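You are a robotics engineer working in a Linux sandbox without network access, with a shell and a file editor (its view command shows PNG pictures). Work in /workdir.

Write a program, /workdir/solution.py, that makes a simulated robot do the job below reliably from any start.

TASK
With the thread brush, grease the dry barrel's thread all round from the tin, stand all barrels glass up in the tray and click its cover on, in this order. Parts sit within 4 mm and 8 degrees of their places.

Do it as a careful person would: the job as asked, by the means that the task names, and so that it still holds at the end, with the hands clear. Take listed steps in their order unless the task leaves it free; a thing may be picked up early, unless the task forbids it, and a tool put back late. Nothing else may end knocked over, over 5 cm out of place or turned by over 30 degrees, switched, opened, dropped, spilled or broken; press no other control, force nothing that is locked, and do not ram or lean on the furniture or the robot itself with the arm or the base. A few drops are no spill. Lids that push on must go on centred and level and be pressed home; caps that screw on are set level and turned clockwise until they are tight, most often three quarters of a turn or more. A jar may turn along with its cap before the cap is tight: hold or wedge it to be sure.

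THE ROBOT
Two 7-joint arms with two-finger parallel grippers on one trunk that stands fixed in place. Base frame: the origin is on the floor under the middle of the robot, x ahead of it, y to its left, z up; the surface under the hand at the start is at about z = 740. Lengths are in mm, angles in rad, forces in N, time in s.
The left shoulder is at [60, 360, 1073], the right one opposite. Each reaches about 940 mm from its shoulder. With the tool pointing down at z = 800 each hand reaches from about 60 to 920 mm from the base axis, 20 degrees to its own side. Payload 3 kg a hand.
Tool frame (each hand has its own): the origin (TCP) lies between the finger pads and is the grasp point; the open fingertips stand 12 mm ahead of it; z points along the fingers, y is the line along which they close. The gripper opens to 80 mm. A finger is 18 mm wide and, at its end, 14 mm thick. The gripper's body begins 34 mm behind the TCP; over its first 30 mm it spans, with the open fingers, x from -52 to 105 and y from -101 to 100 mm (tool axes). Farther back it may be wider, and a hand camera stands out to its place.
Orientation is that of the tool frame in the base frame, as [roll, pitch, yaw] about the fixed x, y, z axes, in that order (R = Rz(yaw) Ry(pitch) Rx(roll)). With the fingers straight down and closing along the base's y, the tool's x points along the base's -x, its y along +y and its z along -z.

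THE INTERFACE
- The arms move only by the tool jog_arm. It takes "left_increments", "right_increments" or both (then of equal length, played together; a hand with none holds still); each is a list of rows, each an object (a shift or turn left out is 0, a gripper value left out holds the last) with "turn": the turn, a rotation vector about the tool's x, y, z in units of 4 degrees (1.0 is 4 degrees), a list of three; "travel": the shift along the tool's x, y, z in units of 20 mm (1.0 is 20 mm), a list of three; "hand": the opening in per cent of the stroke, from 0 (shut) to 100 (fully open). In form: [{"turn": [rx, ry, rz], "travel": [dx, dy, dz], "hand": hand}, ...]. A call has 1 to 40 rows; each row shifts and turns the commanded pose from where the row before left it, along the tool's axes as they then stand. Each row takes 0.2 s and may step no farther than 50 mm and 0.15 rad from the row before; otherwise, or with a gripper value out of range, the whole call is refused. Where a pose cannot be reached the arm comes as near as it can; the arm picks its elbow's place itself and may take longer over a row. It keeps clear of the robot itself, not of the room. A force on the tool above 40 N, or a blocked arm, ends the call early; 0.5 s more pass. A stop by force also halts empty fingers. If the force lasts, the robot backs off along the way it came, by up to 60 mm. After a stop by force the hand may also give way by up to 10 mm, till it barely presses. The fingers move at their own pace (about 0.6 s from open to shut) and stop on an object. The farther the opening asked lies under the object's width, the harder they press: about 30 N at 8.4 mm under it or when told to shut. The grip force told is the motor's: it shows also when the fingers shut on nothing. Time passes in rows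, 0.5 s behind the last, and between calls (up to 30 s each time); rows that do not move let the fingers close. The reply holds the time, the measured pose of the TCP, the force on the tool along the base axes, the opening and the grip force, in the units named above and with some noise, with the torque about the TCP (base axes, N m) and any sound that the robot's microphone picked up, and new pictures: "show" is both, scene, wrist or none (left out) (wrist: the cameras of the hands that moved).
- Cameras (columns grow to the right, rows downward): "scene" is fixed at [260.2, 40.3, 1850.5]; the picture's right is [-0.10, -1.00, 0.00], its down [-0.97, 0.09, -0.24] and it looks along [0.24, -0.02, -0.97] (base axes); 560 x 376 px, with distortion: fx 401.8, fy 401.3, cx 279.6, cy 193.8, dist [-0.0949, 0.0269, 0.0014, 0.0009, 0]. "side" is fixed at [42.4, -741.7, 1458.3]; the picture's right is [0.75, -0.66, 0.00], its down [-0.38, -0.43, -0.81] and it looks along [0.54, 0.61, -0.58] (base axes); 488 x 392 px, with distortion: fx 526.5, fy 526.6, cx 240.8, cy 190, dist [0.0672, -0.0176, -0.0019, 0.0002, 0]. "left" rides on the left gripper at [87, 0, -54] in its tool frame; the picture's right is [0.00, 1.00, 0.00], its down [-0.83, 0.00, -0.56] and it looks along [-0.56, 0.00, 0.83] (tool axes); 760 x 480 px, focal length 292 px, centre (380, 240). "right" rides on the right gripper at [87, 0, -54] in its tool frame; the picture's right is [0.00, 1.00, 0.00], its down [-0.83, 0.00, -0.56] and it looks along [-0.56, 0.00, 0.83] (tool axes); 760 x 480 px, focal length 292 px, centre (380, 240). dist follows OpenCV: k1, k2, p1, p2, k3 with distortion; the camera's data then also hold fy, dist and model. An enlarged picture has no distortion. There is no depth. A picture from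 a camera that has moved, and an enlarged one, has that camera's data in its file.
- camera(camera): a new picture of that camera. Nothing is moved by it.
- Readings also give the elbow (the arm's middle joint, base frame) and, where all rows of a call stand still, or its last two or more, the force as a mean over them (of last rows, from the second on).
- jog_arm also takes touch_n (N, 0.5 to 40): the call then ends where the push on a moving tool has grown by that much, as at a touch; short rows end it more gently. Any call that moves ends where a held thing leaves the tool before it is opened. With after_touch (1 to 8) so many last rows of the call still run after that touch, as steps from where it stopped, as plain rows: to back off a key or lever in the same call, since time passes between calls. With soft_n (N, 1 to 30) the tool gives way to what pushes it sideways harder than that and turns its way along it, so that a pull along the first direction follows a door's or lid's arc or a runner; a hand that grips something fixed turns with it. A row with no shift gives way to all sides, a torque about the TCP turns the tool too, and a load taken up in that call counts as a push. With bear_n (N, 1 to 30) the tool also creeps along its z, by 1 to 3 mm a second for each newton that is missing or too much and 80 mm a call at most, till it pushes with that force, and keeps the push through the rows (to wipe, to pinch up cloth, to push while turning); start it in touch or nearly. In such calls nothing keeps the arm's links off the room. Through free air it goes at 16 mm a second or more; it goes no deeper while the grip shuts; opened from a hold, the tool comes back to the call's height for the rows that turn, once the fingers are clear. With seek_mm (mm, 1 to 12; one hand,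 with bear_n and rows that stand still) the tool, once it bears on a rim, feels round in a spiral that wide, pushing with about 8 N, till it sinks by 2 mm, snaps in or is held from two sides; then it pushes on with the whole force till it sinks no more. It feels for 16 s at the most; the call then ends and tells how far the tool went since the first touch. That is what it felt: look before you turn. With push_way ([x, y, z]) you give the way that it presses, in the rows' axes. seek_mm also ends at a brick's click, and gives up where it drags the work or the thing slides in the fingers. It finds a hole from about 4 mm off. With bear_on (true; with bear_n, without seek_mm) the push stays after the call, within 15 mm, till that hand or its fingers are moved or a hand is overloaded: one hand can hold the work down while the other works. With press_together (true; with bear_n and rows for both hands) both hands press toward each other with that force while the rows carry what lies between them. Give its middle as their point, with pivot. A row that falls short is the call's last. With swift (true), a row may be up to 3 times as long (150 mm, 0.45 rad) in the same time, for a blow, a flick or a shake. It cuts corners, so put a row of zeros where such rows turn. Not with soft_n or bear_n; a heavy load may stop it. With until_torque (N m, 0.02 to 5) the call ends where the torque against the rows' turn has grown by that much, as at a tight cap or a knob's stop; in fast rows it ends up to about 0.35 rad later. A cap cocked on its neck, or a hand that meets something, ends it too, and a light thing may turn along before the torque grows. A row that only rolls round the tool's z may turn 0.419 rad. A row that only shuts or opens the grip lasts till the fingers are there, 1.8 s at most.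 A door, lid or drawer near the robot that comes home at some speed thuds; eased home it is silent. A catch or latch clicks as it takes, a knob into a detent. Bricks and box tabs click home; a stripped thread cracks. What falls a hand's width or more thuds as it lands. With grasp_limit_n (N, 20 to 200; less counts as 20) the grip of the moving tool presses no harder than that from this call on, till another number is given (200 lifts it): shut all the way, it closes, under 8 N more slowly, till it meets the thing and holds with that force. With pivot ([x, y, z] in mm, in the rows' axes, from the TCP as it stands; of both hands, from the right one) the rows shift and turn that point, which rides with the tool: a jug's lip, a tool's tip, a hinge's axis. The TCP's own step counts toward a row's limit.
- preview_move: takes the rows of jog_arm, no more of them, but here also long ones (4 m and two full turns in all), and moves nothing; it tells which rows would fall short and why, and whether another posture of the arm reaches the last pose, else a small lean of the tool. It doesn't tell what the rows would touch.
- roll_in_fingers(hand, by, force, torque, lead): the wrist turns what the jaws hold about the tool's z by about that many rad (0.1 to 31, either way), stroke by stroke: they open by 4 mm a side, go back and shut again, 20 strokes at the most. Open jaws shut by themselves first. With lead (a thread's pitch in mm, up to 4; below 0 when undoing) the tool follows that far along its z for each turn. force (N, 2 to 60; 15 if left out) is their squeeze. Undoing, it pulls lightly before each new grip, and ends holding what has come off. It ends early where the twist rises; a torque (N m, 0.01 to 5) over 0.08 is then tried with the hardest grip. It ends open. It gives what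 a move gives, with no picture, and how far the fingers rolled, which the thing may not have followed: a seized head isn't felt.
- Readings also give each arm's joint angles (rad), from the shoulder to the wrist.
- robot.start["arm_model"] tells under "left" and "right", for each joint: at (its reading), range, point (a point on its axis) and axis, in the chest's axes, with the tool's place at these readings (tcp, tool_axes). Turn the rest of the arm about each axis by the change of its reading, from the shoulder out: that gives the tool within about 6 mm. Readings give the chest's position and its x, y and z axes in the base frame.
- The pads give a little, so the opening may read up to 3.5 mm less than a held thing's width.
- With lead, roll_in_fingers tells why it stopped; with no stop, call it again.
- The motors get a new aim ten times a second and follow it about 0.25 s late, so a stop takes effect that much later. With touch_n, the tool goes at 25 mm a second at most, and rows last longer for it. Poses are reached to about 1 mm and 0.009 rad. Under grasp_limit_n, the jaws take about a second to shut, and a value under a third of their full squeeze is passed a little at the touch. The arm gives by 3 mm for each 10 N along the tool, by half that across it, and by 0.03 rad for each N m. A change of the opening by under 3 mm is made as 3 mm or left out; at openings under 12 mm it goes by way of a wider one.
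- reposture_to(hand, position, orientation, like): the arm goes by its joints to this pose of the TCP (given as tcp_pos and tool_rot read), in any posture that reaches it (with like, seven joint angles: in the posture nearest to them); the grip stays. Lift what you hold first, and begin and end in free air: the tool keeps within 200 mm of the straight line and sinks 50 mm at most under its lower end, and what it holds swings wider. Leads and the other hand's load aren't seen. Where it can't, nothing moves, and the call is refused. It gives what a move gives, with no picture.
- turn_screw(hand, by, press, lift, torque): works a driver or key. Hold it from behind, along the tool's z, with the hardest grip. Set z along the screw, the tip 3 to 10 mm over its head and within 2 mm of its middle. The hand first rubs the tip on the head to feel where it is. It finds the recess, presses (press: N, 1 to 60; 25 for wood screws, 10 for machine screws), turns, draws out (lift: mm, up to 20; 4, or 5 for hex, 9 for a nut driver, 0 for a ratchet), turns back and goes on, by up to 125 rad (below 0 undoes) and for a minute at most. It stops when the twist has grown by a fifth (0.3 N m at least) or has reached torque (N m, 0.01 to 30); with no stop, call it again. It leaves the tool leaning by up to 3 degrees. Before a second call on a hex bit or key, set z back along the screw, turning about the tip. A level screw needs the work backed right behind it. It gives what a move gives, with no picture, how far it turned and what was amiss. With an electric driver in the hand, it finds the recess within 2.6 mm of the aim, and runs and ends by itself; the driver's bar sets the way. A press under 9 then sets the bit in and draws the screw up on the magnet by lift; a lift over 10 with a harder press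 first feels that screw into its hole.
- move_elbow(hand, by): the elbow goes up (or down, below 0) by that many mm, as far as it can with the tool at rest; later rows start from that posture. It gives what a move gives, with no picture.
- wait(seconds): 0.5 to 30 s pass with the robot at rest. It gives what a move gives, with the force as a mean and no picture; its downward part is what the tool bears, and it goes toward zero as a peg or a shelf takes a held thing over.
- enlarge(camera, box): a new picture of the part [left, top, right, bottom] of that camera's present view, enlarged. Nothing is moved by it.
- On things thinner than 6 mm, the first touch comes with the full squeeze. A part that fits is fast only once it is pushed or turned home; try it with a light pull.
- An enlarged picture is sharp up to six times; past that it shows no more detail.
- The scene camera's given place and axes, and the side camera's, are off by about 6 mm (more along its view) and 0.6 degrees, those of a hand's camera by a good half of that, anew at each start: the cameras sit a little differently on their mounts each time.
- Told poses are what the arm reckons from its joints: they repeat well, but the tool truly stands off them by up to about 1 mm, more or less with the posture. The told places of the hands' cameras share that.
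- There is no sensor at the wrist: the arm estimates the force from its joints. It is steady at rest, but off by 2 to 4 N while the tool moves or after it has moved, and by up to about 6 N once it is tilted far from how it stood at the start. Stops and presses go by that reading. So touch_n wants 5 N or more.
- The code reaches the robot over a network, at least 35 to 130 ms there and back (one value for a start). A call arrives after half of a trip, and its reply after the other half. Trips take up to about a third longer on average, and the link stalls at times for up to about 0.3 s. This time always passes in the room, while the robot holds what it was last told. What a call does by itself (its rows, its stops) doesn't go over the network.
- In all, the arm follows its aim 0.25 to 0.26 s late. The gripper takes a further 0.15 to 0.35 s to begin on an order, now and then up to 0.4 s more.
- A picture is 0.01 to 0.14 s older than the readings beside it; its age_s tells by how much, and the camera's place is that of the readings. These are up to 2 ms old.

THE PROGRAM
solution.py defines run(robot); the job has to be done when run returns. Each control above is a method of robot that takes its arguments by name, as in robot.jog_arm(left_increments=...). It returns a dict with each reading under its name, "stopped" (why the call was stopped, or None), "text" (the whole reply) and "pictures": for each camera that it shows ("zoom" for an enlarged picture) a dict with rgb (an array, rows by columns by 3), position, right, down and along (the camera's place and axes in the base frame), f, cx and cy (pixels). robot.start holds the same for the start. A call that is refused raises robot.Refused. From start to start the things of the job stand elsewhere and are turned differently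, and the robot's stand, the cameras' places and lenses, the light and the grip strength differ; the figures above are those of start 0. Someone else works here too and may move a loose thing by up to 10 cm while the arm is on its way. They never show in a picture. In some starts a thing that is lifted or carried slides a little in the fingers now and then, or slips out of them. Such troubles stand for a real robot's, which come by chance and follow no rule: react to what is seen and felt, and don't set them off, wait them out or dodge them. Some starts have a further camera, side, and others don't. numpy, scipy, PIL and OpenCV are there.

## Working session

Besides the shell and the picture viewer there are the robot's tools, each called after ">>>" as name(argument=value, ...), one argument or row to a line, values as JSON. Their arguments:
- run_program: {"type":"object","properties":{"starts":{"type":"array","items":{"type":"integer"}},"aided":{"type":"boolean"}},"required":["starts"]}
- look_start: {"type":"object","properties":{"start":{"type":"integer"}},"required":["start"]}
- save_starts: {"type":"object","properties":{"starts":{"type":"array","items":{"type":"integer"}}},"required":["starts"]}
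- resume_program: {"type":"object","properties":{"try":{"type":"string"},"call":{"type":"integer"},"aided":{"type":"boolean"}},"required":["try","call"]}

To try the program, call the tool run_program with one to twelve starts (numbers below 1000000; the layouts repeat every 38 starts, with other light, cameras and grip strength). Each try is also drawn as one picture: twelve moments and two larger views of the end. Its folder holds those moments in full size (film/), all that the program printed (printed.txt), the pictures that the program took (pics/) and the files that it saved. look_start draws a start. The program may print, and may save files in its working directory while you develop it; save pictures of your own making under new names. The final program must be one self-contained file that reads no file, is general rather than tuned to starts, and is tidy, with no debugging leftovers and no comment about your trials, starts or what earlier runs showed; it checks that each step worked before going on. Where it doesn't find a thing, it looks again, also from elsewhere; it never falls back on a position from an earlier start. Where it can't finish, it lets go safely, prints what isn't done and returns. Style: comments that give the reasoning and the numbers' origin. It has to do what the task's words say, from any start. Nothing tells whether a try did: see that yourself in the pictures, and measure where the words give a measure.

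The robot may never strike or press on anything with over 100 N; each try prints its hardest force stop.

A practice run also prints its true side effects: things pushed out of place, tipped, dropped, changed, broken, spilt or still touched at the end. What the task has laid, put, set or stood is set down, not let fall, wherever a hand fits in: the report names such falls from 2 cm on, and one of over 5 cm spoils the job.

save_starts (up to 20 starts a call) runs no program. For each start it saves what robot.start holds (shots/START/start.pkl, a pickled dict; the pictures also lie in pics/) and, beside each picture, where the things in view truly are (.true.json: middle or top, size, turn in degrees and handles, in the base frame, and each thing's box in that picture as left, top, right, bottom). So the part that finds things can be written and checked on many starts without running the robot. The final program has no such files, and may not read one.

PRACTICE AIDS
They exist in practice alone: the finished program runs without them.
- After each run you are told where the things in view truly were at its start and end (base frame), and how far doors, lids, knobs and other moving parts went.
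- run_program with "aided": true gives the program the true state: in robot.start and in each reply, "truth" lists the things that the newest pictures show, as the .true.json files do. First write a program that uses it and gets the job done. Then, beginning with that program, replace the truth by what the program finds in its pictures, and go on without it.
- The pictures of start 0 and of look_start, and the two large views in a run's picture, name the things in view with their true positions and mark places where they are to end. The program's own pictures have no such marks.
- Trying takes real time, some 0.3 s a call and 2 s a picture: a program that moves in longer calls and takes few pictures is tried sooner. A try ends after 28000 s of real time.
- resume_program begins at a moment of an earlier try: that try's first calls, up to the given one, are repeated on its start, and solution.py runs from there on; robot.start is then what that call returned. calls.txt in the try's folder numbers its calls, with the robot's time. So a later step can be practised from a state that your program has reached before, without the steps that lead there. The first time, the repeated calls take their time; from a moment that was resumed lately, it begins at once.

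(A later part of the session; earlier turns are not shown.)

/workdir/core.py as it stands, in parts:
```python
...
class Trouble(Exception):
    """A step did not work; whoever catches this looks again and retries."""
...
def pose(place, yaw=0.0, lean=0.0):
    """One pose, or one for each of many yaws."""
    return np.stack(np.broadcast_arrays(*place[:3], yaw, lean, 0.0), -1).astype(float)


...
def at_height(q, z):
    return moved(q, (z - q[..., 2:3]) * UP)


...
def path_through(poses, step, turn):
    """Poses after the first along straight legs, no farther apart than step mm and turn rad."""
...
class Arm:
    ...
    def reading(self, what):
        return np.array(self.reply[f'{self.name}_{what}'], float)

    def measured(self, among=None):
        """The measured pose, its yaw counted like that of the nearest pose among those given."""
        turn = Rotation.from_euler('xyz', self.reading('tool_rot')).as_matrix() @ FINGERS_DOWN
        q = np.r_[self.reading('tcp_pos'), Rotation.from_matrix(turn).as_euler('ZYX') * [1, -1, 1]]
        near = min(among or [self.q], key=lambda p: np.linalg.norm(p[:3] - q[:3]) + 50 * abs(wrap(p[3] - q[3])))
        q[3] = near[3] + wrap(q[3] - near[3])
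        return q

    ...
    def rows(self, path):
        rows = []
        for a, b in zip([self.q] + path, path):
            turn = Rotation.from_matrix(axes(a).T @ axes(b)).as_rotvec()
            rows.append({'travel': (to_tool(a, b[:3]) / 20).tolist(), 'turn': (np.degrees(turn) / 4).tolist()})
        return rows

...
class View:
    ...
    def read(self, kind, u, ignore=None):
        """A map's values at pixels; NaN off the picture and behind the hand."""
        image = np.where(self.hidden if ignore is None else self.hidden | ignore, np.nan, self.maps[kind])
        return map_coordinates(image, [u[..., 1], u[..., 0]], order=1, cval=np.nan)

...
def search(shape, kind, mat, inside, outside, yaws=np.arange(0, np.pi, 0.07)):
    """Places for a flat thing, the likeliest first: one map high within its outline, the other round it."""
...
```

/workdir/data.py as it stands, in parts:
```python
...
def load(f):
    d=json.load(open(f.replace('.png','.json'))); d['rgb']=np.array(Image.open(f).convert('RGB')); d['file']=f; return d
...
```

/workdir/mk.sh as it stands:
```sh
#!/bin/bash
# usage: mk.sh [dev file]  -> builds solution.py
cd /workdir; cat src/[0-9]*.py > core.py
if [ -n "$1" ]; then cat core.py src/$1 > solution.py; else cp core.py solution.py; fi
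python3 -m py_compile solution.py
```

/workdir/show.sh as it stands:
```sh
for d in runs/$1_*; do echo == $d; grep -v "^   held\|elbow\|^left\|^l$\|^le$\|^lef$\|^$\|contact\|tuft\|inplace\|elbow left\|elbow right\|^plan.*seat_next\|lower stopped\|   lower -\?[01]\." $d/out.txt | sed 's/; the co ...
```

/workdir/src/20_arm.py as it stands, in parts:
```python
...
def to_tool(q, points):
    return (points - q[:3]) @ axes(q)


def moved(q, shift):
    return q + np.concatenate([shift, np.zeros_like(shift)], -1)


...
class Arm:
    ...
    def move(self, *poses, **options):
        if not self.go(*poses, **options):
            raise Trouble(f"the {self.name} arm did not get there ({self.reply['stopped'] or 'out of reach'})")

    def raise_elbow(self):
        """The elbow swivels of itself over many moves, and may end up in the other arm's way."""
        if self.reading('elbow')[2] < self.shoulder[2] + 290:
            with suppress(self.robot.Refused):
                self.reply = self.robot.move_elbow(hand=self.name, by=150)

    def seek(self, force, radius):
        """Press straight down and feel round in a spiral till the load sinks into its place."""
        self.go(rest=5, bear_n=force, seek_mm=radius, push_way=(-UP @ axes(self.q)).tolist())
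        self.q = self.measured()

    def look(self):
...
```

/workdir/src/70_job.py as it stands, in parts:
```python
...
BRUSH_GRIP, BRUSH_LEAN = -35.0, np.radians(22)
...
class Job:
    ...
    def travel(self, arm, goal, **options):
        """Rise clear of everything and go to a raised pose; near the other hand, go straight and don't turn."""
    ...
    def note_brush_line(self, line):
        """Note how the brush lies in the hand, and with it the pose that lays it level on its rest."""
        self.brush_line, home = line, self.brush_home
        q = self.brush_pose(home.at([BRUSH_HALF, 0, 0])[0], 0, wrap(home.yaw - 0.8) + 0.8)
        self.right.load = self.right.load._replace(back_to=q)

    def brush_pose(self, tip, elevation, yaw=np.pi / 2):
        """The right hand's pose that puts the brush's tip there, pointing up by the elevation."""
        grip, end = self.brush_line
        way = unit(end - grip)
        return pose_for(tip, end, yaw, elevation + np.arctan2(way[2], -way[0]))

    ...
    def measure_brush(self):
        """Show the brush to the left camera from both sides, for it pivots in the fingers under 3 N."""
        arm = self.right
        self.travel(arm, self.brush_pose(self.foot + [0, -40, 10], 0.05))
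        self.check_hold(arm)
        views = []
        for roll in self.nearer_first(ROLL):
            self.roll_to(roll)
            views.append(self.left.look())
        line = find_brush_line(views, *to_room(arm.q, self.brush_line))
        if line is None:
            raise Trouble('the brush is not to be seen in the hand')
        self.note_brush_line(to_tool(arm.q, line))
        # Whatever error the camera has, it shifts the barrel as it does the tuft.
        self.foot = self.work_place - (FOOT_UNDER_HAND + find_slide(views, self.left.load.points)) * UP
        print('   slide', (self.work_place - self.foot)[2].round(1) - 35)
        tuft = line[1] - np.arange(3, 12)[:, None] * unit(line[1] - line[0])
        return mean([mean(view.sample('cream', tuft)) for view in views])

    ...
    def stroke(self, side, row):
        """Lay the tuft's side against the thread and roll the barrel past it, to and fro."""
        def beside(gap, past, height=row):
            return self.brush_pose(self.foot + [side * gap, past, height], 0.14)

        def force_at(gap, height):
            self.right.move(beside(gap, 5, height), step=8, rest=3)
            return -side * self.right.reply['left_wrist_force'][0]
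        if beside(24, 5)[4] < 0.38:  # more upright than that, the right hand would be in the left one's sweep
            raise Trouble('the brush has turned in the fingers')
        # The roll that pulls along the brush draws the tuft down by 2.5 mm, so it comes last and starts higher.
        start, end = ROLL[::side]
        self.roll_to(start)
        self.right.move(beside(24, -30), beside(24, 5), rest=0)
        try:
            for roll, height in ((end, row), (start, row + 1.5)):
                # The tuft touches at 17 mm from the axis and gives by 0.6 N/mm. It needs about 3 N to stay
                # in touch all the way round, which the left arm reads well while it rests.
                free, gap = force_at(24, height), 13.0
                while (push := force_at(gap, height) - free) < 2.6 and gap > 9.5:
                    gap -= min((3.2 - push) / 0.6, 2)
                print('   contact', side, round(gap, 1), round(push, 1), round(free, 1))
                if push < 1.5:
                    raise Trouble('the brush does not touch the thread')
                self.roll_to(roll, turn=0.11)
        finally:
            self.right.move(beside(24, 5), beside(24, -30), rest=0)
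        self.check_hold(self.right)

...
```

View /workdir/runs/049_start101/film.png

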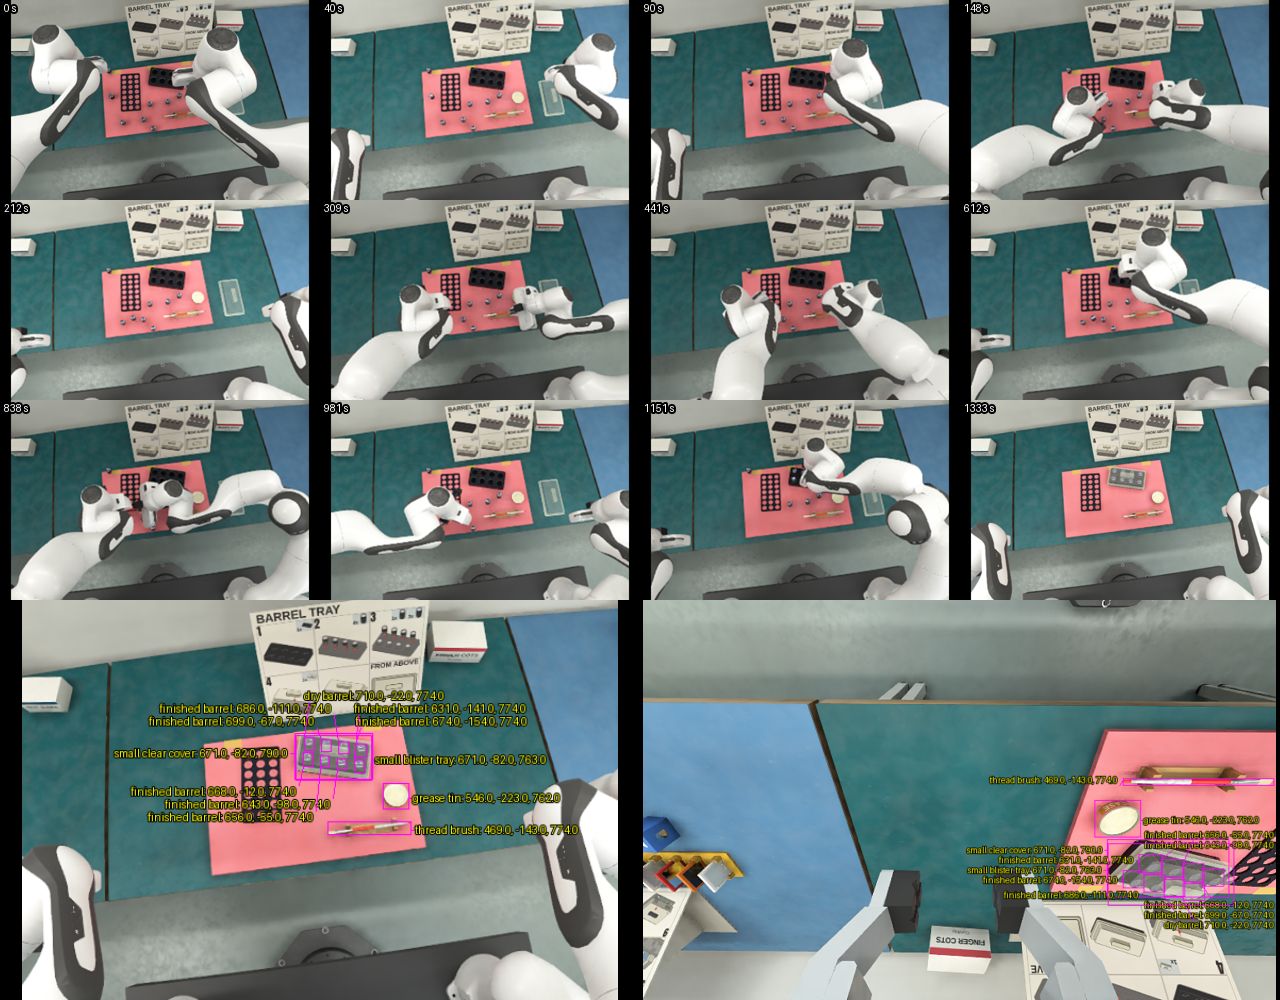

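```bash
cd /workdir && cat > src/dev_e.py <<'E'

def run(robot):
    job = Job(robot)
    L, R = job.arms
    def show(tag):
        r = robot.wait(seconds=0.5)
        for a in job.arms:
            a.reply = r
            print(tag, a.name, a.measured().round(2), 'elbow', a.reading('elbow'), 'joints', a.reading('joint angles'))
    show('start')
    L.q[3] = 0.6; R.q[3] = 1.57
    goal = pose((502, 20, 828), np.pi / 2, 0.43)
    def prev():
        print(robot.preview_move(right_increments=R.rows(path_through([R.q, at_height(R.q, 857), pose((502, -50, 828), np.pi / 2, 0.43), goal], 40, 0.14)))['text'][:400])
    prev()
    for a in job.arms:
        r = robot.move_elbow(hand=a.name, by=150); print(r['text'][:200]); show('up ' + a.name); prev()
    for a in job.arms:
        r = robot.move_elbow(hand=a.name, by=150); print(r['text'][:200]); show('up ' + a.name); prev()
    for a in job.arms:
        r = robot.move_elbow(hand=a.name, by=-60); print(r['text'][:200]); show('down ' + a.name); prev()
E
./mk.sh dev_e.py
```

```text
(no output)
```

>>> resume_program(
  try="049_start101",
  call=187,
  aided=true,
)

```text
start 101: the program ran to its end; ended at 443 s after 20 calls; force stops 1, the hardest at 112 N; side effects: tu dry is still touched; picture: runs/050_start101/film.png
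truly, at the start (base frame, mm): thread brush middle [470.0, -145.0, 774.0], turned 90.0 degrees; dry barrel middle [608.0, 211.0, 770.0], turned 166.0 degrees; small blister tray middle [671.0, -83.0, 763.0], turned 74.0 degrees; finished barrel middle [541.0, 22.0, 770.0], turned -47.0 degrees; finished barrel middle [465.0, 165.0, 770.0], turned -4.0 degrees; finished barrel middle [565.0, -131.0, 770.0], turned -104.0 degrees; finished barrel middle [751.0, 216.0, 770.0], turned 163.0 degrees; finished barrel middle [417.0, 21.0, 770.0], turned -8.0 degrees; finished barrel middle [467.0, 64.0, 770.0], turned -23.0 degrees; finished barrel middle [541.0, -68.0, 770.0], turned 129.0 degrees; small clear cover middle [531.0, -406.0, 762.0], turned -1.0 degrees; lot hole plate middle [625.0, 115.0, 754.0], turned -94.0 degrees; grease tin middle [546.0, -224.0, 762.0], turned -85.0 degrees
truly, at the end (base frame, mm): thread brush middle [468.0, -142.0, 856.0], turned 90.0 degrees; dry barrel middle [501.0, 200.0, 843.0], turned -33.0 degrees; small blister tray middle [671.0, -83.0, 763.0], turned 74.0 degrees; finished barrel middle [541.0, 22.0, 770.0], turned -47.0 degrees; finished barrel middle [465.0, 165.0, 770.0], turned -4.0 degrees; finished barrel middle [565.0, -131.0, 770.0], turned -104.0 degrees; finished barrel middle [751.0, 216.0, 770.0], turned 163.0 degrees; finished barrel middle [417.0, 21.0, 770.0], turned -8.0 degrees; finished barrel middle [467.0, 64.0, 770.0], turned -23.0 degrees; finished barrel middle [541.0, -68.0, 770.0], turned 129.0 degrees; small clear cover middle [531.0, -406.0, 762.0], turned -1.0 degrees; grease tin middle [546.0, -224.0, 762.0], turned -85.0 degrees; lot hole plate middle [625.0, 115.0, 754.0], turned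 -94.0 degrees; tray leaflet middle [898.0, -132.0, 873.0], turned -89.0 degrees
tcp_pos: [501.7, 200.4, 860.6]
left_tool_rot: [-3.136, 0.002, -2.545]
left_wrist_force: [2.1, -0.9, -0.1]
left_moment: [0.18, 0.13, 0.0]
left_gripper_width: 22.9
left_finger_force: 26.6

up left left [ 5.017e+02  2.003e+02  8.606e+02  6.000e-01  0.000e+00 -0.000e+00] elbow [ 167.   267.9 1367.8] joints [-2.037 -0.222  2.426  2.498  0.312  0.49   0.721]
up left right [ 4.665e+02 -1.781e+02  8.570e+02  1.580e+00  3.800e-01 -0.000e+00] elbow [ 151.  -264.1 1372. ] joints [-1.806 -0.209  2.218  2.562  1.121  0.578 -2.142]
every row is in reach
t: 436.2
left_tcp_pos: [501.7, 200.3, 860.6]
left_tool_rot: [-3.138, 0.002, -2.545]
left_wrist_force: [2.1, -0.9, -0.1]
left_moment: [0.18, 0.13, 0.01]
left_gripper_width: 22.9
left_finger_force: 27.2
up right left [ 5.017e+02  2.003e+02  8.606e+02  6.000e-01  0.000e+00 -0.000e+00] elbow [ 167.   267.9 1367.8] joints [-2.037 -0.222  2.426  2.498  0.312  0.49   0.721]
up right right [ 4.665e+02 -1.781e+02  8.570e+02  1.580e+00  3.800e-01 -0.000e+00] elbow [ 151.  -264.1 1372. ] joints [-1.806 -0.209  2.218  2.562  1.121  0.578 -2.142]
every row is in reach
t: 439.2
left_tcp_pos: [501.9, 199.7, 860.3]
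left_tool_rot: [3.14, 0.002, -2.538]
left_wrist_force: [0.5, 0.2, 0.5]
left_moment: [0.12, -0.08, -0.08]
left_gripper_width: 22.9
left_finger_force: 27.1
l
down left left [5.019e+02 2.003e+02 8.603e+02 6.000e-01 0.000e+00 0.000e+00] elbow [ 108.1  135.9 1306. ] joints [-1.431 -0.674  1.854  2.424  0.998  0.789  0.271]
down left right [ 4.664e+02 -1.783e+02  8.570e+02  1.580e+00  3.800e-01 -0.000e+00] elbow [ 151.  -264.1 1372. ] joints [-1.806 -0.209  2.217  2.562  1.121  0.578 -2.143]
right hand would fall short: row 6, 7 (row 6: the arm would meet the other arm; short by 9.0 mm and 0.0 rad; another posture of the arm reaches the last pose)
t: 442.0
left_tcp_pos: [501.9, 200.5, 860.3]
left_tool_rot: [3.14, 0.004, -2.538]
left_wrist_force: [0.3, -0.7, 0.8]
left_moment: [0.15, 0.01, -0.21]
left_gripper_width: 22.9
left_finger_force: 26.8
l
down right left [5.020e+02 2.005e+02 8.603e+02 6.000e-01 0.000e+00 0.000e+00] elbow [ 108.1  135.9 1306. ] joints [-1.431 -0.674  1.854  2.424  0.998  0.789  0.269]
down right right [ 4.675e+02 -1.785e+02  8.567e+02  1.570e+00  3.800e-01  0.000e+00] elbow [  96.1 -137.1 1308.9] joints [-1.363 -0.681  1.751  2.527  1.457  1.009 -2.278]
right hand would fall short: row 6, 7 (row 6: the arm would meet the other arm; short by 9.0 mm and 0.0 rad; another posture of the arm reaches the last pose)
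```

```bash
cd /workdir && grep "^start\|^up\|^down\|fall short\|every row" runs/050_start101/printed.txt | cut -c1-230 | head -12
```

```text
start left [ 5.021e+02  2.001e+02  8.610e+02  6.000e-01  0.000e+00 -1.000e-02] elbow [ 129.   179.9 1337.2] joints [-1.531 -0.492  1.957  2.45   0.808  0.653  0.379]
start right [ 4.665e+02 -1.782e+02  8.570e+02  1.580e+00  3.800e-01 -0.000e+00] elbow [ 151.  -264.1 1372. ] joints [-1.806 -0.209  2.218  2.562  1.121  0.578 -2.143]
right hand would fall short: row 7 (row 7: the arm would meet the other arm; short by 34.0 mm and 0.0 rad; another posture of the arm reaches the last pose)
up left left [ 5.015e+02  2.000e+02  8.602e+02  6.000e-01  0.000e+00 -1.000e-02] elbow [ 157.   242.  1361.8] joints [-1.81  -0.288  2.217  2.487  0.473  0.522  0.607]
up left right [ 4.665e+02 -1.781e+02  8.570e+02  1.580e+00  3.800e-01 -0.000e+00] elbow [ 151.  -264.1 1372. ] joints [-1.806 -0.209  2.218  2.562  1.121  0.578 -2.142]
right hand would fall short: row 7 (row 7: the arm would meet the other arm; short by 9.0 mm and 0.0 rad; another posture of the arm reaches the last pose)
up right left [ 5.015e+02  2.000e+02  8.602e+02  6.000e-01  0.000e+00 -1.000e-02] elbow [ 157.   242.  1361.8] joints [-1.81  -0.288  2.217  2.487  0.473  0.522  0.607]
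up right right [ 4.665e+02 -1.781e+02  8.570e+02  1.580e+00  3.800e-01 -0.000e+00] elbow [ 151.  -264.1 1372. ] joints [-1.806 -0.209  2.218  2.562  1.121  0.578 -2.142]
right hand would fall short: row 7 (row 7: the arm would meet the other arm; short by 9.0 mm and 0.0 rad; another posture of the arm reaches the last pose)
up left left [ 5.017e+02  2.003e+02  8.606e+02  6.000e-01  0.000e+00 -0.000e+00] elbow [ 167.   267.9 1367.8] joints [-2.037 -0.222  2.426  2.498  0.312  0.49   0.721]
up left right [ 4.665e+02 -1.781e+02  8.570e+02  1.580e+00  3.800e-01 -0.000e+00] elbow [ 151.  -264.1 1372. ] joints [-1.806 -0.209  2.218  2.562  1.121  0.578 -2.142]
every row is in reach
```

```bash
cd /workdir && python3 - <<'E'
import re
def sub(path, a, b):
    s=open(path).read(); assert s.count(a)==1,(path,a,s.count(a)); open(path,'w').write(s.replace(a,b))
sub('src/20_arm.py','''        if self.reading('elbow')[2] < self.shoulder[2] + 290:
            with suppress(self.robot.Refused):
                self.reply = self.robot.move_elbow(hand=self.name, by=150)
''','''        with suppress(self.robot.Refused):
            for _ in range(3):
                height = self.reading('elbow')[2]
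                if height < self.shoulder[2] + 292:  # the upper arm is 327 mm long
                    self.reply = self.robot.move_elbow(hand=self.name, by=150)
                if self.reading('elbow')[2] < height + 3:
                    break
''')
sub('src/70_job.py','''        self.right.load = self.right.load._replace(back_to=q)
''','''        q[4] = min(q[4], BRUSH_LEAN + 0.2)  # keeps the camera off the mat; the rest levels a drooping brush
        self.right.load = self.right.load._replace(back_to=q)
''')
sub('src/70_job.py','''        arm = self.right
        self.travel(arm, self.brush_pose(self.foot + [0, -40, 10], 0.05))
''','''        for arm in (self.left, self.right):
            arm.raise_elbow()
        self.travel(arm, self.brush_pose(self.foot + [0, -40, 10], 0.05))
''')
sub('src/70_job.py','''        self.note_brush_line(to_tool(arm.q, line))
        # Whatever''','''        self.note_brush_line(to_tool(arm.q, line))
        # Making up for more than 7 degrees would bring the right hand into the left one's sweep,
        # or its camera down among the things on the mat.
        if abs(self.brush_pose(self.foot, 0)[4] - BRUSH_LEAN) > 0.12:
            raise Trouble('the brush has turned in the fingers')
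        # Whatever''')
sub('src/70_job.py','''        if beside(24, 5)[4] < 0.38:  # more upright than that, the right hand would be in the left one's sweep
            raise Trouble('the brush has turned in the fingers')
''','')
sub('src/70_job.py','''        self.right.move(beside(24, -30), beside(24, 5), rest=0)
''','''        self.right.move(beside(24, -30), beside(24, 5), step=5, rest=0, touch_n=15)
''')
E
cat >> src/dev_log.py <<'E'
_stroke=Job.stroke
def stroke(self,side,row):
    R=self.right; txt=[]
    q=self.brush_pose(self.foot+[side*13,5,row],0.14)
    t=self.robot.r.preview_move(right_increments=R.rows(path_through([R.q,q,moved(q,[0,60,0])],10,0.14)))['text']; self.robot.n+=1
    import re
    n0=len(path_through([R.q,q],10,0.14)); m=re.search(r'row (\d+): ([^;]*)',t)
    print('   margin',(int(m[1])-n0-1)*10 if m else 60,round(self.left.q[3],1),self.left.reading('elbow').round(),R.reading('elbow').round())
    return _stroke(self,side,row)
Job.stroke=stroke
E
./mk.sh dev_log.py
```

```text
(no output)
```

>>> run_program(
  starts=[101],
  aided=true,
)

```text
start 101: the program ran to its end; ended at 764 s after 380 calls; force stops 0; side effects: none; picture: runs/051_start101/film.png
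truly, at the start (base frame, mm): thread brush middle [470.0, -145.0, 774.0], turned 90.0 degrees; dry barrel middle [608.0, 211.0, 770.0], turned 166.0 degrees; small blister tray middle [671.0, -83.0, 763.0], turned 74.0 degrees; finished barrel middle [541.0, 22.0, 770.0], turned -47.0 degrees; finished barrel middle [465.0, 165.0, 770.0], turned -4.0 degrees; finished barrel middle [565.0, -131.0, 770.0], turned -104.0 degrees; finished barrel middle [751.0, 216.0, 770.0], turned 163.0 degrees; finished barrel middle [417.0, 21.0, 770.0], turned -8.0 degrees; finished barrel middle [467.0, 64.0, 770.0], turned -23.0 degrees; finished barrel middle [541.0, -68.0, 770.0], turned 129.0 degrees; small clear cover middle [531.0, -406.0, 762.0], turned -1.0 degrees; lot hole plate middle [625.0, 115.0, 754.0], turned -94.0 degrees; grease tin middle [546.0, -224.0, 762.0], turned -85.0 degrees
truly, at the end (base frame, mm): thread brush middle [471.0, -142.0, 773.0], turned 91.0 degrees; finished barrel middle [670.0, -11.0, 774.0], turned -71.0 degrees; small blister tray middle [672.0, -81.0, 763.0], turned 74.0 degrees; finished barrel middle [676.0, -153.0, 774.0], turned -67.0 degrees; finished barrel middle [644.0, -97.0, 774.0], turned -120.0 degrees; finished barrel middle [631.0, -139.0, 774.0], turned 141.0 degrees; finished barrel middle [700.0, -65.0, 774.0], turned -29.0 degrees; finished barrel middle [687.0, -109.0, 774.0], turned -48.0 degrees; finished barrel middle [657.0, -54.0, 774.0], turned 144.0 degrees; dry barrel middle [713.0, -24.0, 774.0], turned -142.0 degrees; small clear cover middle [672.0, -81.0, 790.0], turned 74.0 degrees; grease tin middle [546.0, -223.0, 762.0], turned -85.0 degrees
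```

```bash
cd /workdir && sh show.sh 051; grep -c move_elbow runs/051*/calls.txt; grep -n move_elbow runs/051*/calls.txt | tr '\n' ';'
```

```text
== runs/051_start101
plan 23 t 43 grease 0 left 0.1 [607.7, 209.7, 787.0, -0.8, 0.0] [482.0, 110.0, 860.0, 0.0, 0.0]
  # 41 grease>measure_brush>roll_to stopped in row 4 (left hand): the held thing left the tool[]
>>: the left arm did not get there (stopped in row 4 (left hand): the held thing left the tool
plan 72 t 155 grease 0 left 0.4 [481.1, 108.5, 787.0, -1.2, 0.0] [502.0, 200.0, 860.0, 0.0, 0.0]
  # 78 grease>take_dry_barrel>take_barrel>take stopped in row 5 (left hand): the held thing left the tool[]
>>: the left arm did not get there (stopped in row 5 (left hand): the held thing left the tool
plan 103 t 223 grease 0 left 0.4 [481.5, 108.1, 787.0, -1.2, 0.0] [502.0, 200.0, 860.0, 0.0, 0.0]
   slide 0.3999999999999986
   cream 0.5648206339942083
   slide 0.0
   cream 0.8294555081261529
   margin 60 0.6 [ 121.  159. 1324.] [ 288. -311. 1302.]
   slide -0.3999999999999986
   cream 0.8026666906144884
   margin 60 0.6 [ 122.  161. 1325.] [ 301. -333. 1292.]
   slide -0.3999999999999986
   cream 0.79664060804579
   margin 60 -3.0 [ 169.  271. 1368.] [ 310. -349. 1282.]
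   slide -0.10000000000000142
   cream 0.8408654265933566
   margin 60 0.6 [ 121.  160. 1324.] [ 325. -380. 1262.]
   coat 0.8200499389061149
plan 235 t 492 grease 0 left 0.4 [481.6, 108.2, 787.0, -1.2, 0.0] [710.0, -25.2, 791.0, -1.1, 0.0]
plan 352 t 705 close_tray 0 right 1.0 [529.4, -407.1, 784.8, -0.0, -0.2] [671.3, -82.8, 812.3, 1.3, -0.2]
plan 365 t 732 close_tray 0 right 1.0 [529.3, -406.6, 784.8, -0.0, -0.2] [670.6, -82.7, 812.3, 1.3, -0.2]
   touch 0.0 [0.2 0.3 0.9]
  # 375 close_tray stopped in row 10 (right hand): touch['heard: snap']
   pressed True [ 0.7  0.8 -0.3] [0.  0.9 1.9]
The job is done.
10
37:37 91.7 s move_elbow;62:62 138.0 s move_elbow;92:92 205.8 s move_elbow;93:93 206.7 s move_elbow;117:117 269.9 s move_elbow;118:118 272.1 s move_elbow;172:172 374.8 s move_elbow;173:173 376.0 s move_elbow;234:234 492.2 s move_elbow;245:245 514.9 s move_elbow;
```

>>> run_program(
  starts=[102,103,104,106,107,108,109,110,112,113],
  aided=true,
)

```text
start 102: the program ran to its end; ended at 559 s after 293 calls; force stops 0; side effects: none; picture: runs/052_start102/film.png
truly, at the start (base frame, mm): thread brush middle [520.0, -195.0, 774.0], turned 90.0 degrees; dry barrel middle [593.0, -189.0, 770.0], turned -103.0 degrees; small blister tray middle [711.0, -193.0, 763.0], turned -90.0 degrees; finished barrel middle [439.0, -189.0, 758.0], turned -1.0 degrees; finished barrel middle [594.0, -121.0, 770.0], turned -6.0 degrees; finished barrel middle [698.0, -48.0, 770.0], turned 34.0 degrees; finished barrel middle [538.0, 90.0, 770.0], turned -178.0 degrees; finished barrel middle [529.0, -18.0, 770.0], turned -171.0 degrees; finished barrel middle [527.0, 151.0, 770.0], turned 154.0 degrees; finished barrel middle [732.0,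 156.0, 770.0], turned 53.0 degrees; small clear cover middle [702.0, -470.0, 762.0], turned 177.0 degrees; grease tin middle [580.0, -283.0, 762.0], turned -105.0 degrees; lot hole plate middle [675.0, 65.0, 754.0], turned -94.0 degrees; tray leaflet middle [958.0, -65.0, 873.0], turned -89.0 degrees
truly, at the end (base frame, mm): thread brush middle [519.0, -194.0, 774.0], turned 90.0 degrees; finished barrel middle [734.0, -259.0, 774.0], turned 162.0 degrees; small blister tray middle [711.0, -190.0, 763.0], turned -91.0 degrees; finished barrel middle [734.0, -123.0, 774.0], turned -5.0 degrees; finished barrel middle [688.0, -168.0, 774.0], turned -13.0 degrees; finished barrel middle [688.0, -258.0, 774.0], turned 10.0 degrees; finished barrel middle [733.0, -213.0, 774.0], turned -180.0 degrees; finished barrel middle [734.0, -167.0, 774.0], turned 137.0 degrees; finished barrel middle [688.0, -212.0, 774.0], turned 147.0 degrees; dry barrel middle [689.0, -124.0, 774.0], turned -96.0 degrees; small clear cover middle [711.0, -190.0, 790.0], turned -91.0 degrees; grease tin middle [580.0, -283.0, 762.0], turned -105.0 degrees

start 103: the program ran to its end; ended at 1213 s after 553 calls; force stops 0; side effects: none; picture: runs/052_start103/film.png
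truly, at the start (base frame, mm): thread brush middle [470.0, -145.0, 774.0], turned 90.0 degrees; dry barrel middle [699.0, -243.0, 770.0], turned 14.0 degrees; small blister tray middle [642.0, -114.0, 763.0], turned -90.0 degrees; finished barrel middle [541.0, -138.0, 770.0], turned -19.0 degrees; finished barrel middle [446.0, 78.0, 770.0], turned -152.0 degrees; finished barrel middle [539.0, -48.0, 770.0], turned 135.0 degrees; finished barrel middle [726.0, -116.0, 770.0], turned 158.0 degrees; finished barrel middle [580.0, 219.0, 770.0], turned -72.0 degrees; finished barrel middle [489.0, 133.0, 770.0], turned -3.0 degrees; finished barrel middle [746.0, -16.0, 770.0], turned -59.0 degrees; small clear cover middle [651.0, -437.0, 762.0], turned -143.0 degrees; lot hole plate middle [625.0, 115.0, 754.0], turned -94.0 degrees; grease tin middle [530.0, -240.0, 762.0], turned -95.0 degrees; tray leaflet middle [908.0, -7.0, 873.0], turned -99.0 degrees
truly, at the end (base frame, mm): thread brush middle [465.0, -114.0, 771.0], turned 77.0 degrees; dry barrel middle [492.0, 184.0, 770.0], turned 25.0 degrees; small blister tray middle [642.0, -114.0, 763.0], turned -90.0 degrees; finished barrel middle [541.0, -138.0, 770.0], turned -19.0 degrees; finished barrel middle [446.0, 78.0, 770.0], turned -152.0 degrees; finished barrel middle [539.0, -48.0, 770.0], turned 135.0 degrees; finished barrel middle [726.0, -116.0, 770.0], turned 158.0 degrees; finished barrel middle [580.0, 219.0, 770.0], turned -72.0 degrees; finished barrel middle [489.0, 133.0, 770.0], turned -3.0 degrees; finished barrel middle [746.0, -16.0, 770.0], turned -59.0 degrees; small clear cover middle [651.0, -437.0, 762.0], turned -143.0 degrees; grease tin middle [530.0, -240.0, 762.0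], turned -95.0 degrees

start 104: the program ran to its end; ended at 614 s after 319 calls; force stops 0; side effects: none; picture: runs/052_start104/film.png
truly, at the start (base frame, mm): thread brush middle [570.0, -195.0, 774.0], turned 90.0 degrees; dry barrel middle [755.0, -302.0, 770.0], turned -122.0 degrees; small blister tray middle [740.0, -145.0, 763.0], turned -90.0 degrees; finished barrel middle [541.0, 19.0, 770.0], turned -147.0 degrees; finished barrel middle [825.0, 171.0, 770.0], turned 143.0 degrees; finished barrel middle [646.0, -223.0, 770.0], turned -100.0 degrees; finished barrel middle [618.0, -130.0, 770.0], turned 148.0 degrees; finished barrel middle [833.0, -205.0, 770.0], turned -48.0 degrees; finished barrel middle [623.0, 167.0, 770.0], turned -11.0 degrees; finished barrel middle [838.0, -119.0, 770.0], turned -19.0 degrees; small clear cover middle [799.0, -493.0, 762.0], turned -39.0 degrees; grease tin middle [648.0, -293.0, 762.0], turned -84.0 degrees; lot hole plate middle [725.0, 65.0, 754.0], turned -94.0 degrees
truly, at the end (base frame, mm): thread brush middle [570.0, -196.0, 774.0], turned 90.0 degrees; finished barrel middle [764.0, -216.0, 774.0], turned -107.0 degrees; small blister tray middle [741.0, -148.0, 763.0], turned -90.0 degrees; finished barrel middle [764.0, -79.0, 774.0], turned 177.0 degrees; finished barrel middle [719.0, -125.0, 774.0], turned 146.0 degrees; finished barrel middle [765.0, -125.0, 774.0], turned 174.0 degrees; finished barrel middle [720.0, -214.0, 774.0], turned -116.0 degrees; finished barrel middle [764.0, -169.0, 774.0], turned -24.0 degrees; finished barrel middle [718.0, -171.0, 774.0], turned 11.0 degrees; dry barrel middle [718.0, -80.0, 774.0], turned -84.0 degrees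; small clear cover middle [741.0, -148.0, 790.0], turned 90.0 degrees; grease tin middle [648.0, -293.0, 762.0], turned -84.0 degrees

start 106: the program ran to its end; ended at 665 s after 332 calls; force stops 0; side effects: none; picture: runs/052_start106/film.png
truly, at the start (base frame, mm): thread brush middle [620.0, -145.0, 774.0], turned 90.0 degrees; dry barrel middle [673.0, 182.0, 770.0], turned 91.0 degrees; small blister tray middle [789.0, -88.0, 763.0], turned 180.0 degrees; finished barrel middle [663.0, 12.0, 770.0], turned -170.0 degrees; finished barrel middle [662.0, -36.0, 770.0], turned -165.0 degrees; finished barrel middle [627.0, 173.0, 770.0], turned -171.0 degrees; finished barrel middle [610.0, 34.0, 770.0], turned 119.0 degrees; finished barrel middle [845.0, -243.0, 770.0], turned -9.0 degrees; finished barrel middle [733.0, 199.0, 770.0], turned -62.0 degrees; finished barrel middle [882.0, 215.0, 770.0], turned 157.0 degrees; small clear cover middle [704.0, -413.0, 762.0], turned -23.0 degrees; grease tin middle [775.0, -232.0, 762.0], turned -114.0 degrees; lot hole plate middle [775.0, 115.0, 754.0], turned -94.0 degrees
truly, at the end (base frame, mm): thread brush middle [621.0, -146.0, 774.0], turned 90.0 degrees; finished barrel middle [722.0, -110.0, 774.0], turned 125.0 degrees; small blister tray middle [790.0, -89.0, 763.0], turned 178.0 degrees; finished barrel middle [813.0, -113.0, 774.0], turned 146.0 degrees; finished barrel middle [770.0, -65.0, 774.0], turned 83.0 degrees; finished barrel middle [813.0, -67.0, 774.0], turned 141.0 degrees; finished barrel middle [857.0, -114.0, 774.0], turned 24.0 degrees; finished barrel middle [768.0, -111.0, 774.0], turned 3.0 degrees; finished barrel middle [857.0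, -68.0, 774.0], turned -59.0 degrees; dry barrel middle [724.0, -64.0, 774.0], turned 51.0 degrees; small clear cover middle [790.0, -89.0, 790.0], turned -2.0 degrees

start 107: the program ran to its end; ended at 720 s after 354 calls; force stops 0; side effects: none; picture: runs/052_start107/film.png
truly, at the start (base frame, mm): thread brush middle [520.0, -95.0, 774.0], turned 90.0 degrees; dry barrel middle [618.0, 54.0, 770.0], turned -56.0 degrees; small blister tray middle [711.0, -51.0, 763.0], turned -90.0 degrees; finished barrel middle [555.0, 40.0, 770.0], turned -74.0 degrees; finished barrel middle [724.0, 253.0, 770.0], turned -89.0 degrees; finished barrel middle [512.0, 228.0, 770.0], turned 11.0 degrees; finished barrel middle [794.0, -38.0, 770.0], turned 38.0 degrees; finished barrel middle [439.0, -18.0, 758.0], turned 128.0 degrees; finished barrel middle [644.0, 257.0, 770.0], turned -23.0 degrees; finished barrel middle [704.0, 80.0, 770.0], turned 103.0 degrees; small clear cover middle [663.0, -404.0, 762.0], turned 33.0 degrees; grease tin middle [609.0, -141.0, 762.0], turned -88.0 degrees; lot hole plate middle [675.0, 165.0, 754.0], turned -94.0 degrees
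truly, at the end (base frame, mm): thread brush middle [520.0, -96.0, 774.0], turned 90.0 degrees; finished barrel middle [734.0, -121.0, 774.0], turned 94.0 degrees; small blister tray middle [712.0, -52.0, 763.0], turned -91.0 degrees; finished barrel middle [690.0, 15.0, 774.0], turned -114.0 degrees; finished barrel middle [689.0, -75.0, 774.0], turned -92.0 degrees; finished barrel middle [735.0, -75.0, 774.0], turned -12.0 degrees; finished barrel middle [688.0, -120.0, 774.0], turned -99.0 degrees; finished barrel middle [735.0, -29.0, 774.0], turned 142.0 degrees; finished barrel middle [690.0, -29.0, 774.0], turned -30.0 degrees; dry barrel middle [736.0, 14.0, 774.0], turned -114.0 degrees; small clear cover middle [712.0, -52.0, 790.0], turned 89.0 degrees

start 108: the program ran to its end; ended at 1310 s after 658 calls; force stops 0; side effects: none; picture: runs/052_start108/film.png
truly, at the start (base frame, mm): thread brush middle [470.0, -95.0, 774.0], turned 90.0 degrees; dry barrel middle [571.0, -97.0, 770.0], turned 168.0 degrees; small blister tray middle [671.0, -55.0, 763.0], turned -93.0 degrees; finished barrel middle [550.0, 172.0, 770.0], turned 45.0 degrees; finished barrel middle [390.0, -13.0, 758.0], turned 134.0 degrees; finished barrel middle [697.0, -188.0, 770.0], turned 91.0 degrees; finished barrel middle [518.0, 100.0, 770.0], turned 116.0 degrees; finished barrel middle [665.0, 294.0, 770.0], turned 158.0 degrees; finished barrel middle [481.0, 225.0, 770.0], turned -146.0 degrees; finished barrel middle [585.0, 8.0, 770.0], turned -53.0 degrees; small clear cover middle [617.0, -370.0, 762.0], turned -164.0 degrees; grease tin middle [534.0, -182.0, 762.0], turned -95.0 degrees; lot hole plate middle [636.0, 198.0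, 754.0], turned -95.0 degrees; tray leaflet middle [896.0, 40.0, 873.0], turned -85.0 degrees
truly, at the end (base frame, mm): thread brush middle [472.0, -86.0, 774.0], turned 90.0 degrees; finished barrel middle [691.0, -125.0, 774.0], turned -14.0 degrees; small blister tray middle [674.0, -55.0, 763.0], turned -93.0 degrees; finished barrel middle [647.0, -120.0, 774.0], turned 174.0 degrees; finished barrel middle [696.0, -34.0, 774.0], turned 114.0 degrees; finished barrel middle [650.0, -76.0, 774.0], turned 64.0 degrees; finished barrel middle [656.0, 14.0, 774.0], turned 66.0 degrees; finished barrel middle [652.0, -31.0, 774.0], turned 145.0 degrees; finished barrel middle [696.0, -79.0, 774.0], turned -177.0 degrees; dry barrel middle [699.0, 13.0, 774.0], turned 66.0 degrees; small clear cover middle [674.0, -55.0, 790.0], turned -93.0 degrees; grease tin middle [534.0, -182.0, 762.0], turned -95.0 degrees

start 109: the program ran to its end; ended at 634 s after 325 calls; force stops 0; side effects: none; picture: runs/052_start109/film.png
truly, at the start (base frame, mm): thread brush middle [470.0, -245.0, 774.0], turned 90.0 degrees; dry barrel middle [663.0, 116.0, 770.0], turned 1.0 degrees; small blister tray middle [674.0, -192.0, 763.0], turned 173.0 degrees; finished barrel middle [452.0, -68.0, 770.0], turned -19.0 degrees; finished barrel middle [521.0, -195.0, 770.0], turned -49.0 degrees; finished barrel middle [387.0, -171.0, 758.0], turned -55.0 degrees; finished barrel middle [683.0, -83.0, 770.0], turned 55.0 degrees; finished barrel middle [726.0, 98.0, 770.0], turned -101.0 degrees; finished barrel middle [479.0, 86.0, 770.0], turned 121.0 degrees; finished barrel middle [520.0, -70.0, 770.0], turned -125.0 degrees; small clear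 cover middle [767.0, -554.0, 762.0], turned -134.0 degrees; grease tin middle [616.0, -307.0, 762.0], turned -82.0 degrees; lot hole plate middle [625.0, 15.0, 754.0], turned -94.0 degrees; tray leaflet middle [912.0, -74.0, 873.0], turned -87.0 degrees
truly, at the end (base frame, mm): thread brush middle [471.0, -245.0, 774.0], turned 90.0 degrees; finished barrel middle [606.0, -206.0, 774.0], turned -96.0 degrees; small blister tray middle [674.0, -191.0, 763.0], turned 173.0 degrees; finished barrel middle [738.0, -221.0, 774.0], turned -38.0 degrees; finished barrel middle [654.0, -165.0, 774.0], turned -37.0 degrees; finished barrel middle [743.0, -177.0, 774.0], turned -48.0 degrees; finished barrel middle [648.0, -211.0, 774.0], turned 38.0 degrees; finished barrel middle [699.0, -171.0, 774.0], turned 68.0 degrees; finished barrel middle [693.0, -215.0, 774.0], turned -152.0 degrees; dry barrel middle [610.0, -160.0, 774.0], turned -20.0 degrees; small clear cover middle [674.0, -191.0, 790.0], turned 173.0 degrees; grease tin middle [616.0, -307.0, 762.0], turned -82.0 degrees

start 110: the program ran to its end; ended at 989 s after 478 calls; force stops 0; side effects: none; picture: runs/052_start110/film.png
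truly, at the start (base frame, mm): thread brush middle [470.0, -45.0, 774.0], turned 90.0 degrees; dry barrel middle [423.0, -112.0, 770.0], turned -84.0 degrees; small blister tray middle [623.0, 32.0, 763.0], turned 95.0 degrees; finished barrel middle [462.0, 145.0, 770.0], turned -50.0 degrees; finished barrel middle [510.0, 112.0, 770.0], turned -109.0 degrees; finished barrel middle [723.0, 118.0, 770.0], turned -121.0 degrees; finished barrel middle [483.0, 239.0, 770.0], turned 151.0 degrees; finished barrel middle [534.0, 28.0, 770.0], turned 12.0 degrees; finished barrel middle [593.0, 334.0, 770.0], turned -68.0 degrees; finished barrel middle [673.0, -110.0, 770.0], turned -138.0 degrees; small clear cover middle [598.0, -336.0, 762.0], turned 43.0 degrees; grease tin middle [554.0, -139.0, 762.0], turned -88.0 degrees; lot hole plate middle [625.0, 215.0, 754.0], turned -94.0 degrees
truly, at the end (base frame, mm): thread brush middle [470.0, -45.0, 774.0], turned 91.0 degrees; finished barrel middle [595.0, 97.0, 774.0], turned -111.0 degrees; small blister tray middle [622.0, 32.0, 763.0], turned 95.0 degrees; finished barrel middle [651.0, -33.0, 774.0], turned -42.0 degrees; finished barrel middle [602.0, 8.0, 774.0], turned -151.0 degrees; finished barrel middle [643.0, 57.0, 774.0], turned 131.0 degrees; finished barrel middle [638.0, 102.0, 774.0], turned 48.0 degrees; finished barrel middle [606.0, -37.0, 774.0], turned -71.0 degrees; finished barrel middle [598.0, 54.0, 774.0], turned -137.0 degrees; dry barrel middle [646.0, 12.0, 774.0], turned -3.0 degrees; small clear cover middle [622.0, 32.0, 790.0], turned 95.0 degrees; lot hole plate middle [625.0, 215.0, 754.0], turned -94.0 degrees

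start 112: the program ran to its end; ended at 946 s after 410 calls; force stops 0; side effects: none; picture: runs/052_start112/film.png
truly, at the start (base frame, mm): thread brush middle [420.0, -95.0, 774.0], turned 90.0 degrees; dry barrel middle [472.0, -45.0, 770.0], turned 160.0 degrees; small blister tray middle [566.0, -9.0, 763.0], turned -94.0 degrees; finished barrel middle [374.0, -132.0, 770.0], turned -6.0 degrees; finished barrel middle [457.0, 39.0, 770.0], turned -43.0 degrees; finished barrel middle [673.0, 60.0, 770.0], turned 27.0 degrees; finished barrel middle [681.0, 263.0, 770.0], turned 65.0 degrees; finished barrel middle [386.0, 58.0, 770.0], turned -17.0 degrees; finished barrel middle [432.0, 142.0, 770.0], turned 113.0 degrees; finished barrel middle [676.0, -134.0, 770.0], turned 14.0 degrees; small clear cover middle [586.0, -430.0, 762.0], turned 130.0 degrees; grease tin middle [483.0, -187.0, 762.0], turned -108.0 degrees; lot hole plate middle [575.0, 165.0, 754.0], turned -94.0 degrees; tray leaflet middle [848.0, 44.0, 873.0], turned -91.0 degrees
truly, at the end (base frame, mm): thread brush middle [507.0, 113.0, 760.0], turned 87.0 degrees; dry barrel middle [538.0, 249.0, 770.0], turned 13.0 degrees; small blister tray middle [567.0, -10.0, 763.0], turned -93.0 degrees; finished barrel middle [382.0, -103.0, 770.0], turned -4.0 degrees; finished barrel middle [457.0, 39.0, 770.0], turned -43.0 degrees; finished barrel middle [673.0, 60.0, 770.0], turned 27.0 degrees; finished barrel middle [681.0, 263.0, 770.0], turned 65.0 degrees; finished barrel middle [386.0, 58.0, 770.0], turned -17.0 degrees; finished barrel middle [432.0, 142.0, 770.0], turned 113.0 degrees; finished barrel middle [676.0, -134.0, 770.0], turned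 14.0 degrees; small clear cover middle [586.0, -430.0, 762.0], turned 130.0 degrees; grease tin middle [483.0, -187.0, 762.0], turned -108.0 degrees

start 113: the program ran to its end; ended at 200 s after 82 calls; force stops 0; side effects: none; picture: runs/052_start113/film.png
truly, at the start (base frame, mm): thread brush middle [420.0, -45.0, 774.0], turned 90.0 degrees; dry barrel middle [377.0, -109.0, 770.0], turned -41.0 degrees; small blister tray middle [590.0, 5.0, 763.0], turned -90.0 degrees; finished barrel middle [468.0, 83.0, 770.0], turned 92.0 degrees; finished barrel middle [388.0, 183.0, 770.0], turned 136.0 degrees; finished barrel middle [482.0, -12.0, 770.0], turned -125.0 degrees; finished barrel middle [473.0, 131.0, 770.0], turned 40.0 degrees; finished barrel middle [612.0, -142.0, 770.0], turned 52.0 degrees; finished barrel middle [613.0, 326.0, 770.0], turned -123.0 degrees; finished barrel middle [443.0, 306.0, 770.0], turned 11.0 degrees; small clear cover middle [673.0, -341.0, 762.0], turned 123.0 degrees; lot hole plate middle [575.0, 215.0, 754.0], turned -94.0 degrees; grease tin middle [496.0, -140.0, 762.0], turned -86.0 degrees; tray leaflet middle [887.0, 7.0, 873.0], turned -92.0 degrees
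truly, at the end (base frame, mm): thread brush middle [420.0, -45.0, 774.0], turned 90.0 degrees; dry barrel middle [377.0, -109.0, 770.0], turned -41.0 degrees; small blister tray middle [590.0, 5.0, 763.0], turned -90.0 degrees; finished barrel middle [468.0, 83.0, 770.0], turned 92.0 degrees; finished barrel middle [388.0, 183.0, 770.0], turned 136.0 degrees; finished barrel middle [482.0, -12.0, 770.0], turned -125.0 degrees; finished barrel middle [473.0, 131.0, 770.0], turned 40.0 degrees; finished barrel middle [612.0, -142.0, 770.0], turned 52.0 degrees; finished barrel middle [613.0, 326.0, 770.0], turned -123.0 degrees; finished barrel middle [443.0, 306.0, 770.0], turned 11.0 degrees; small clear cover middle [673.0, -341.0, 762.0], turned 123.0 degrees; lot hole plate middle [575.0, 215.0, 754.0], turned -94.0 degrees; grease tin middle [496.0, -140.0, 762.0], turned -86.0 degrees
```

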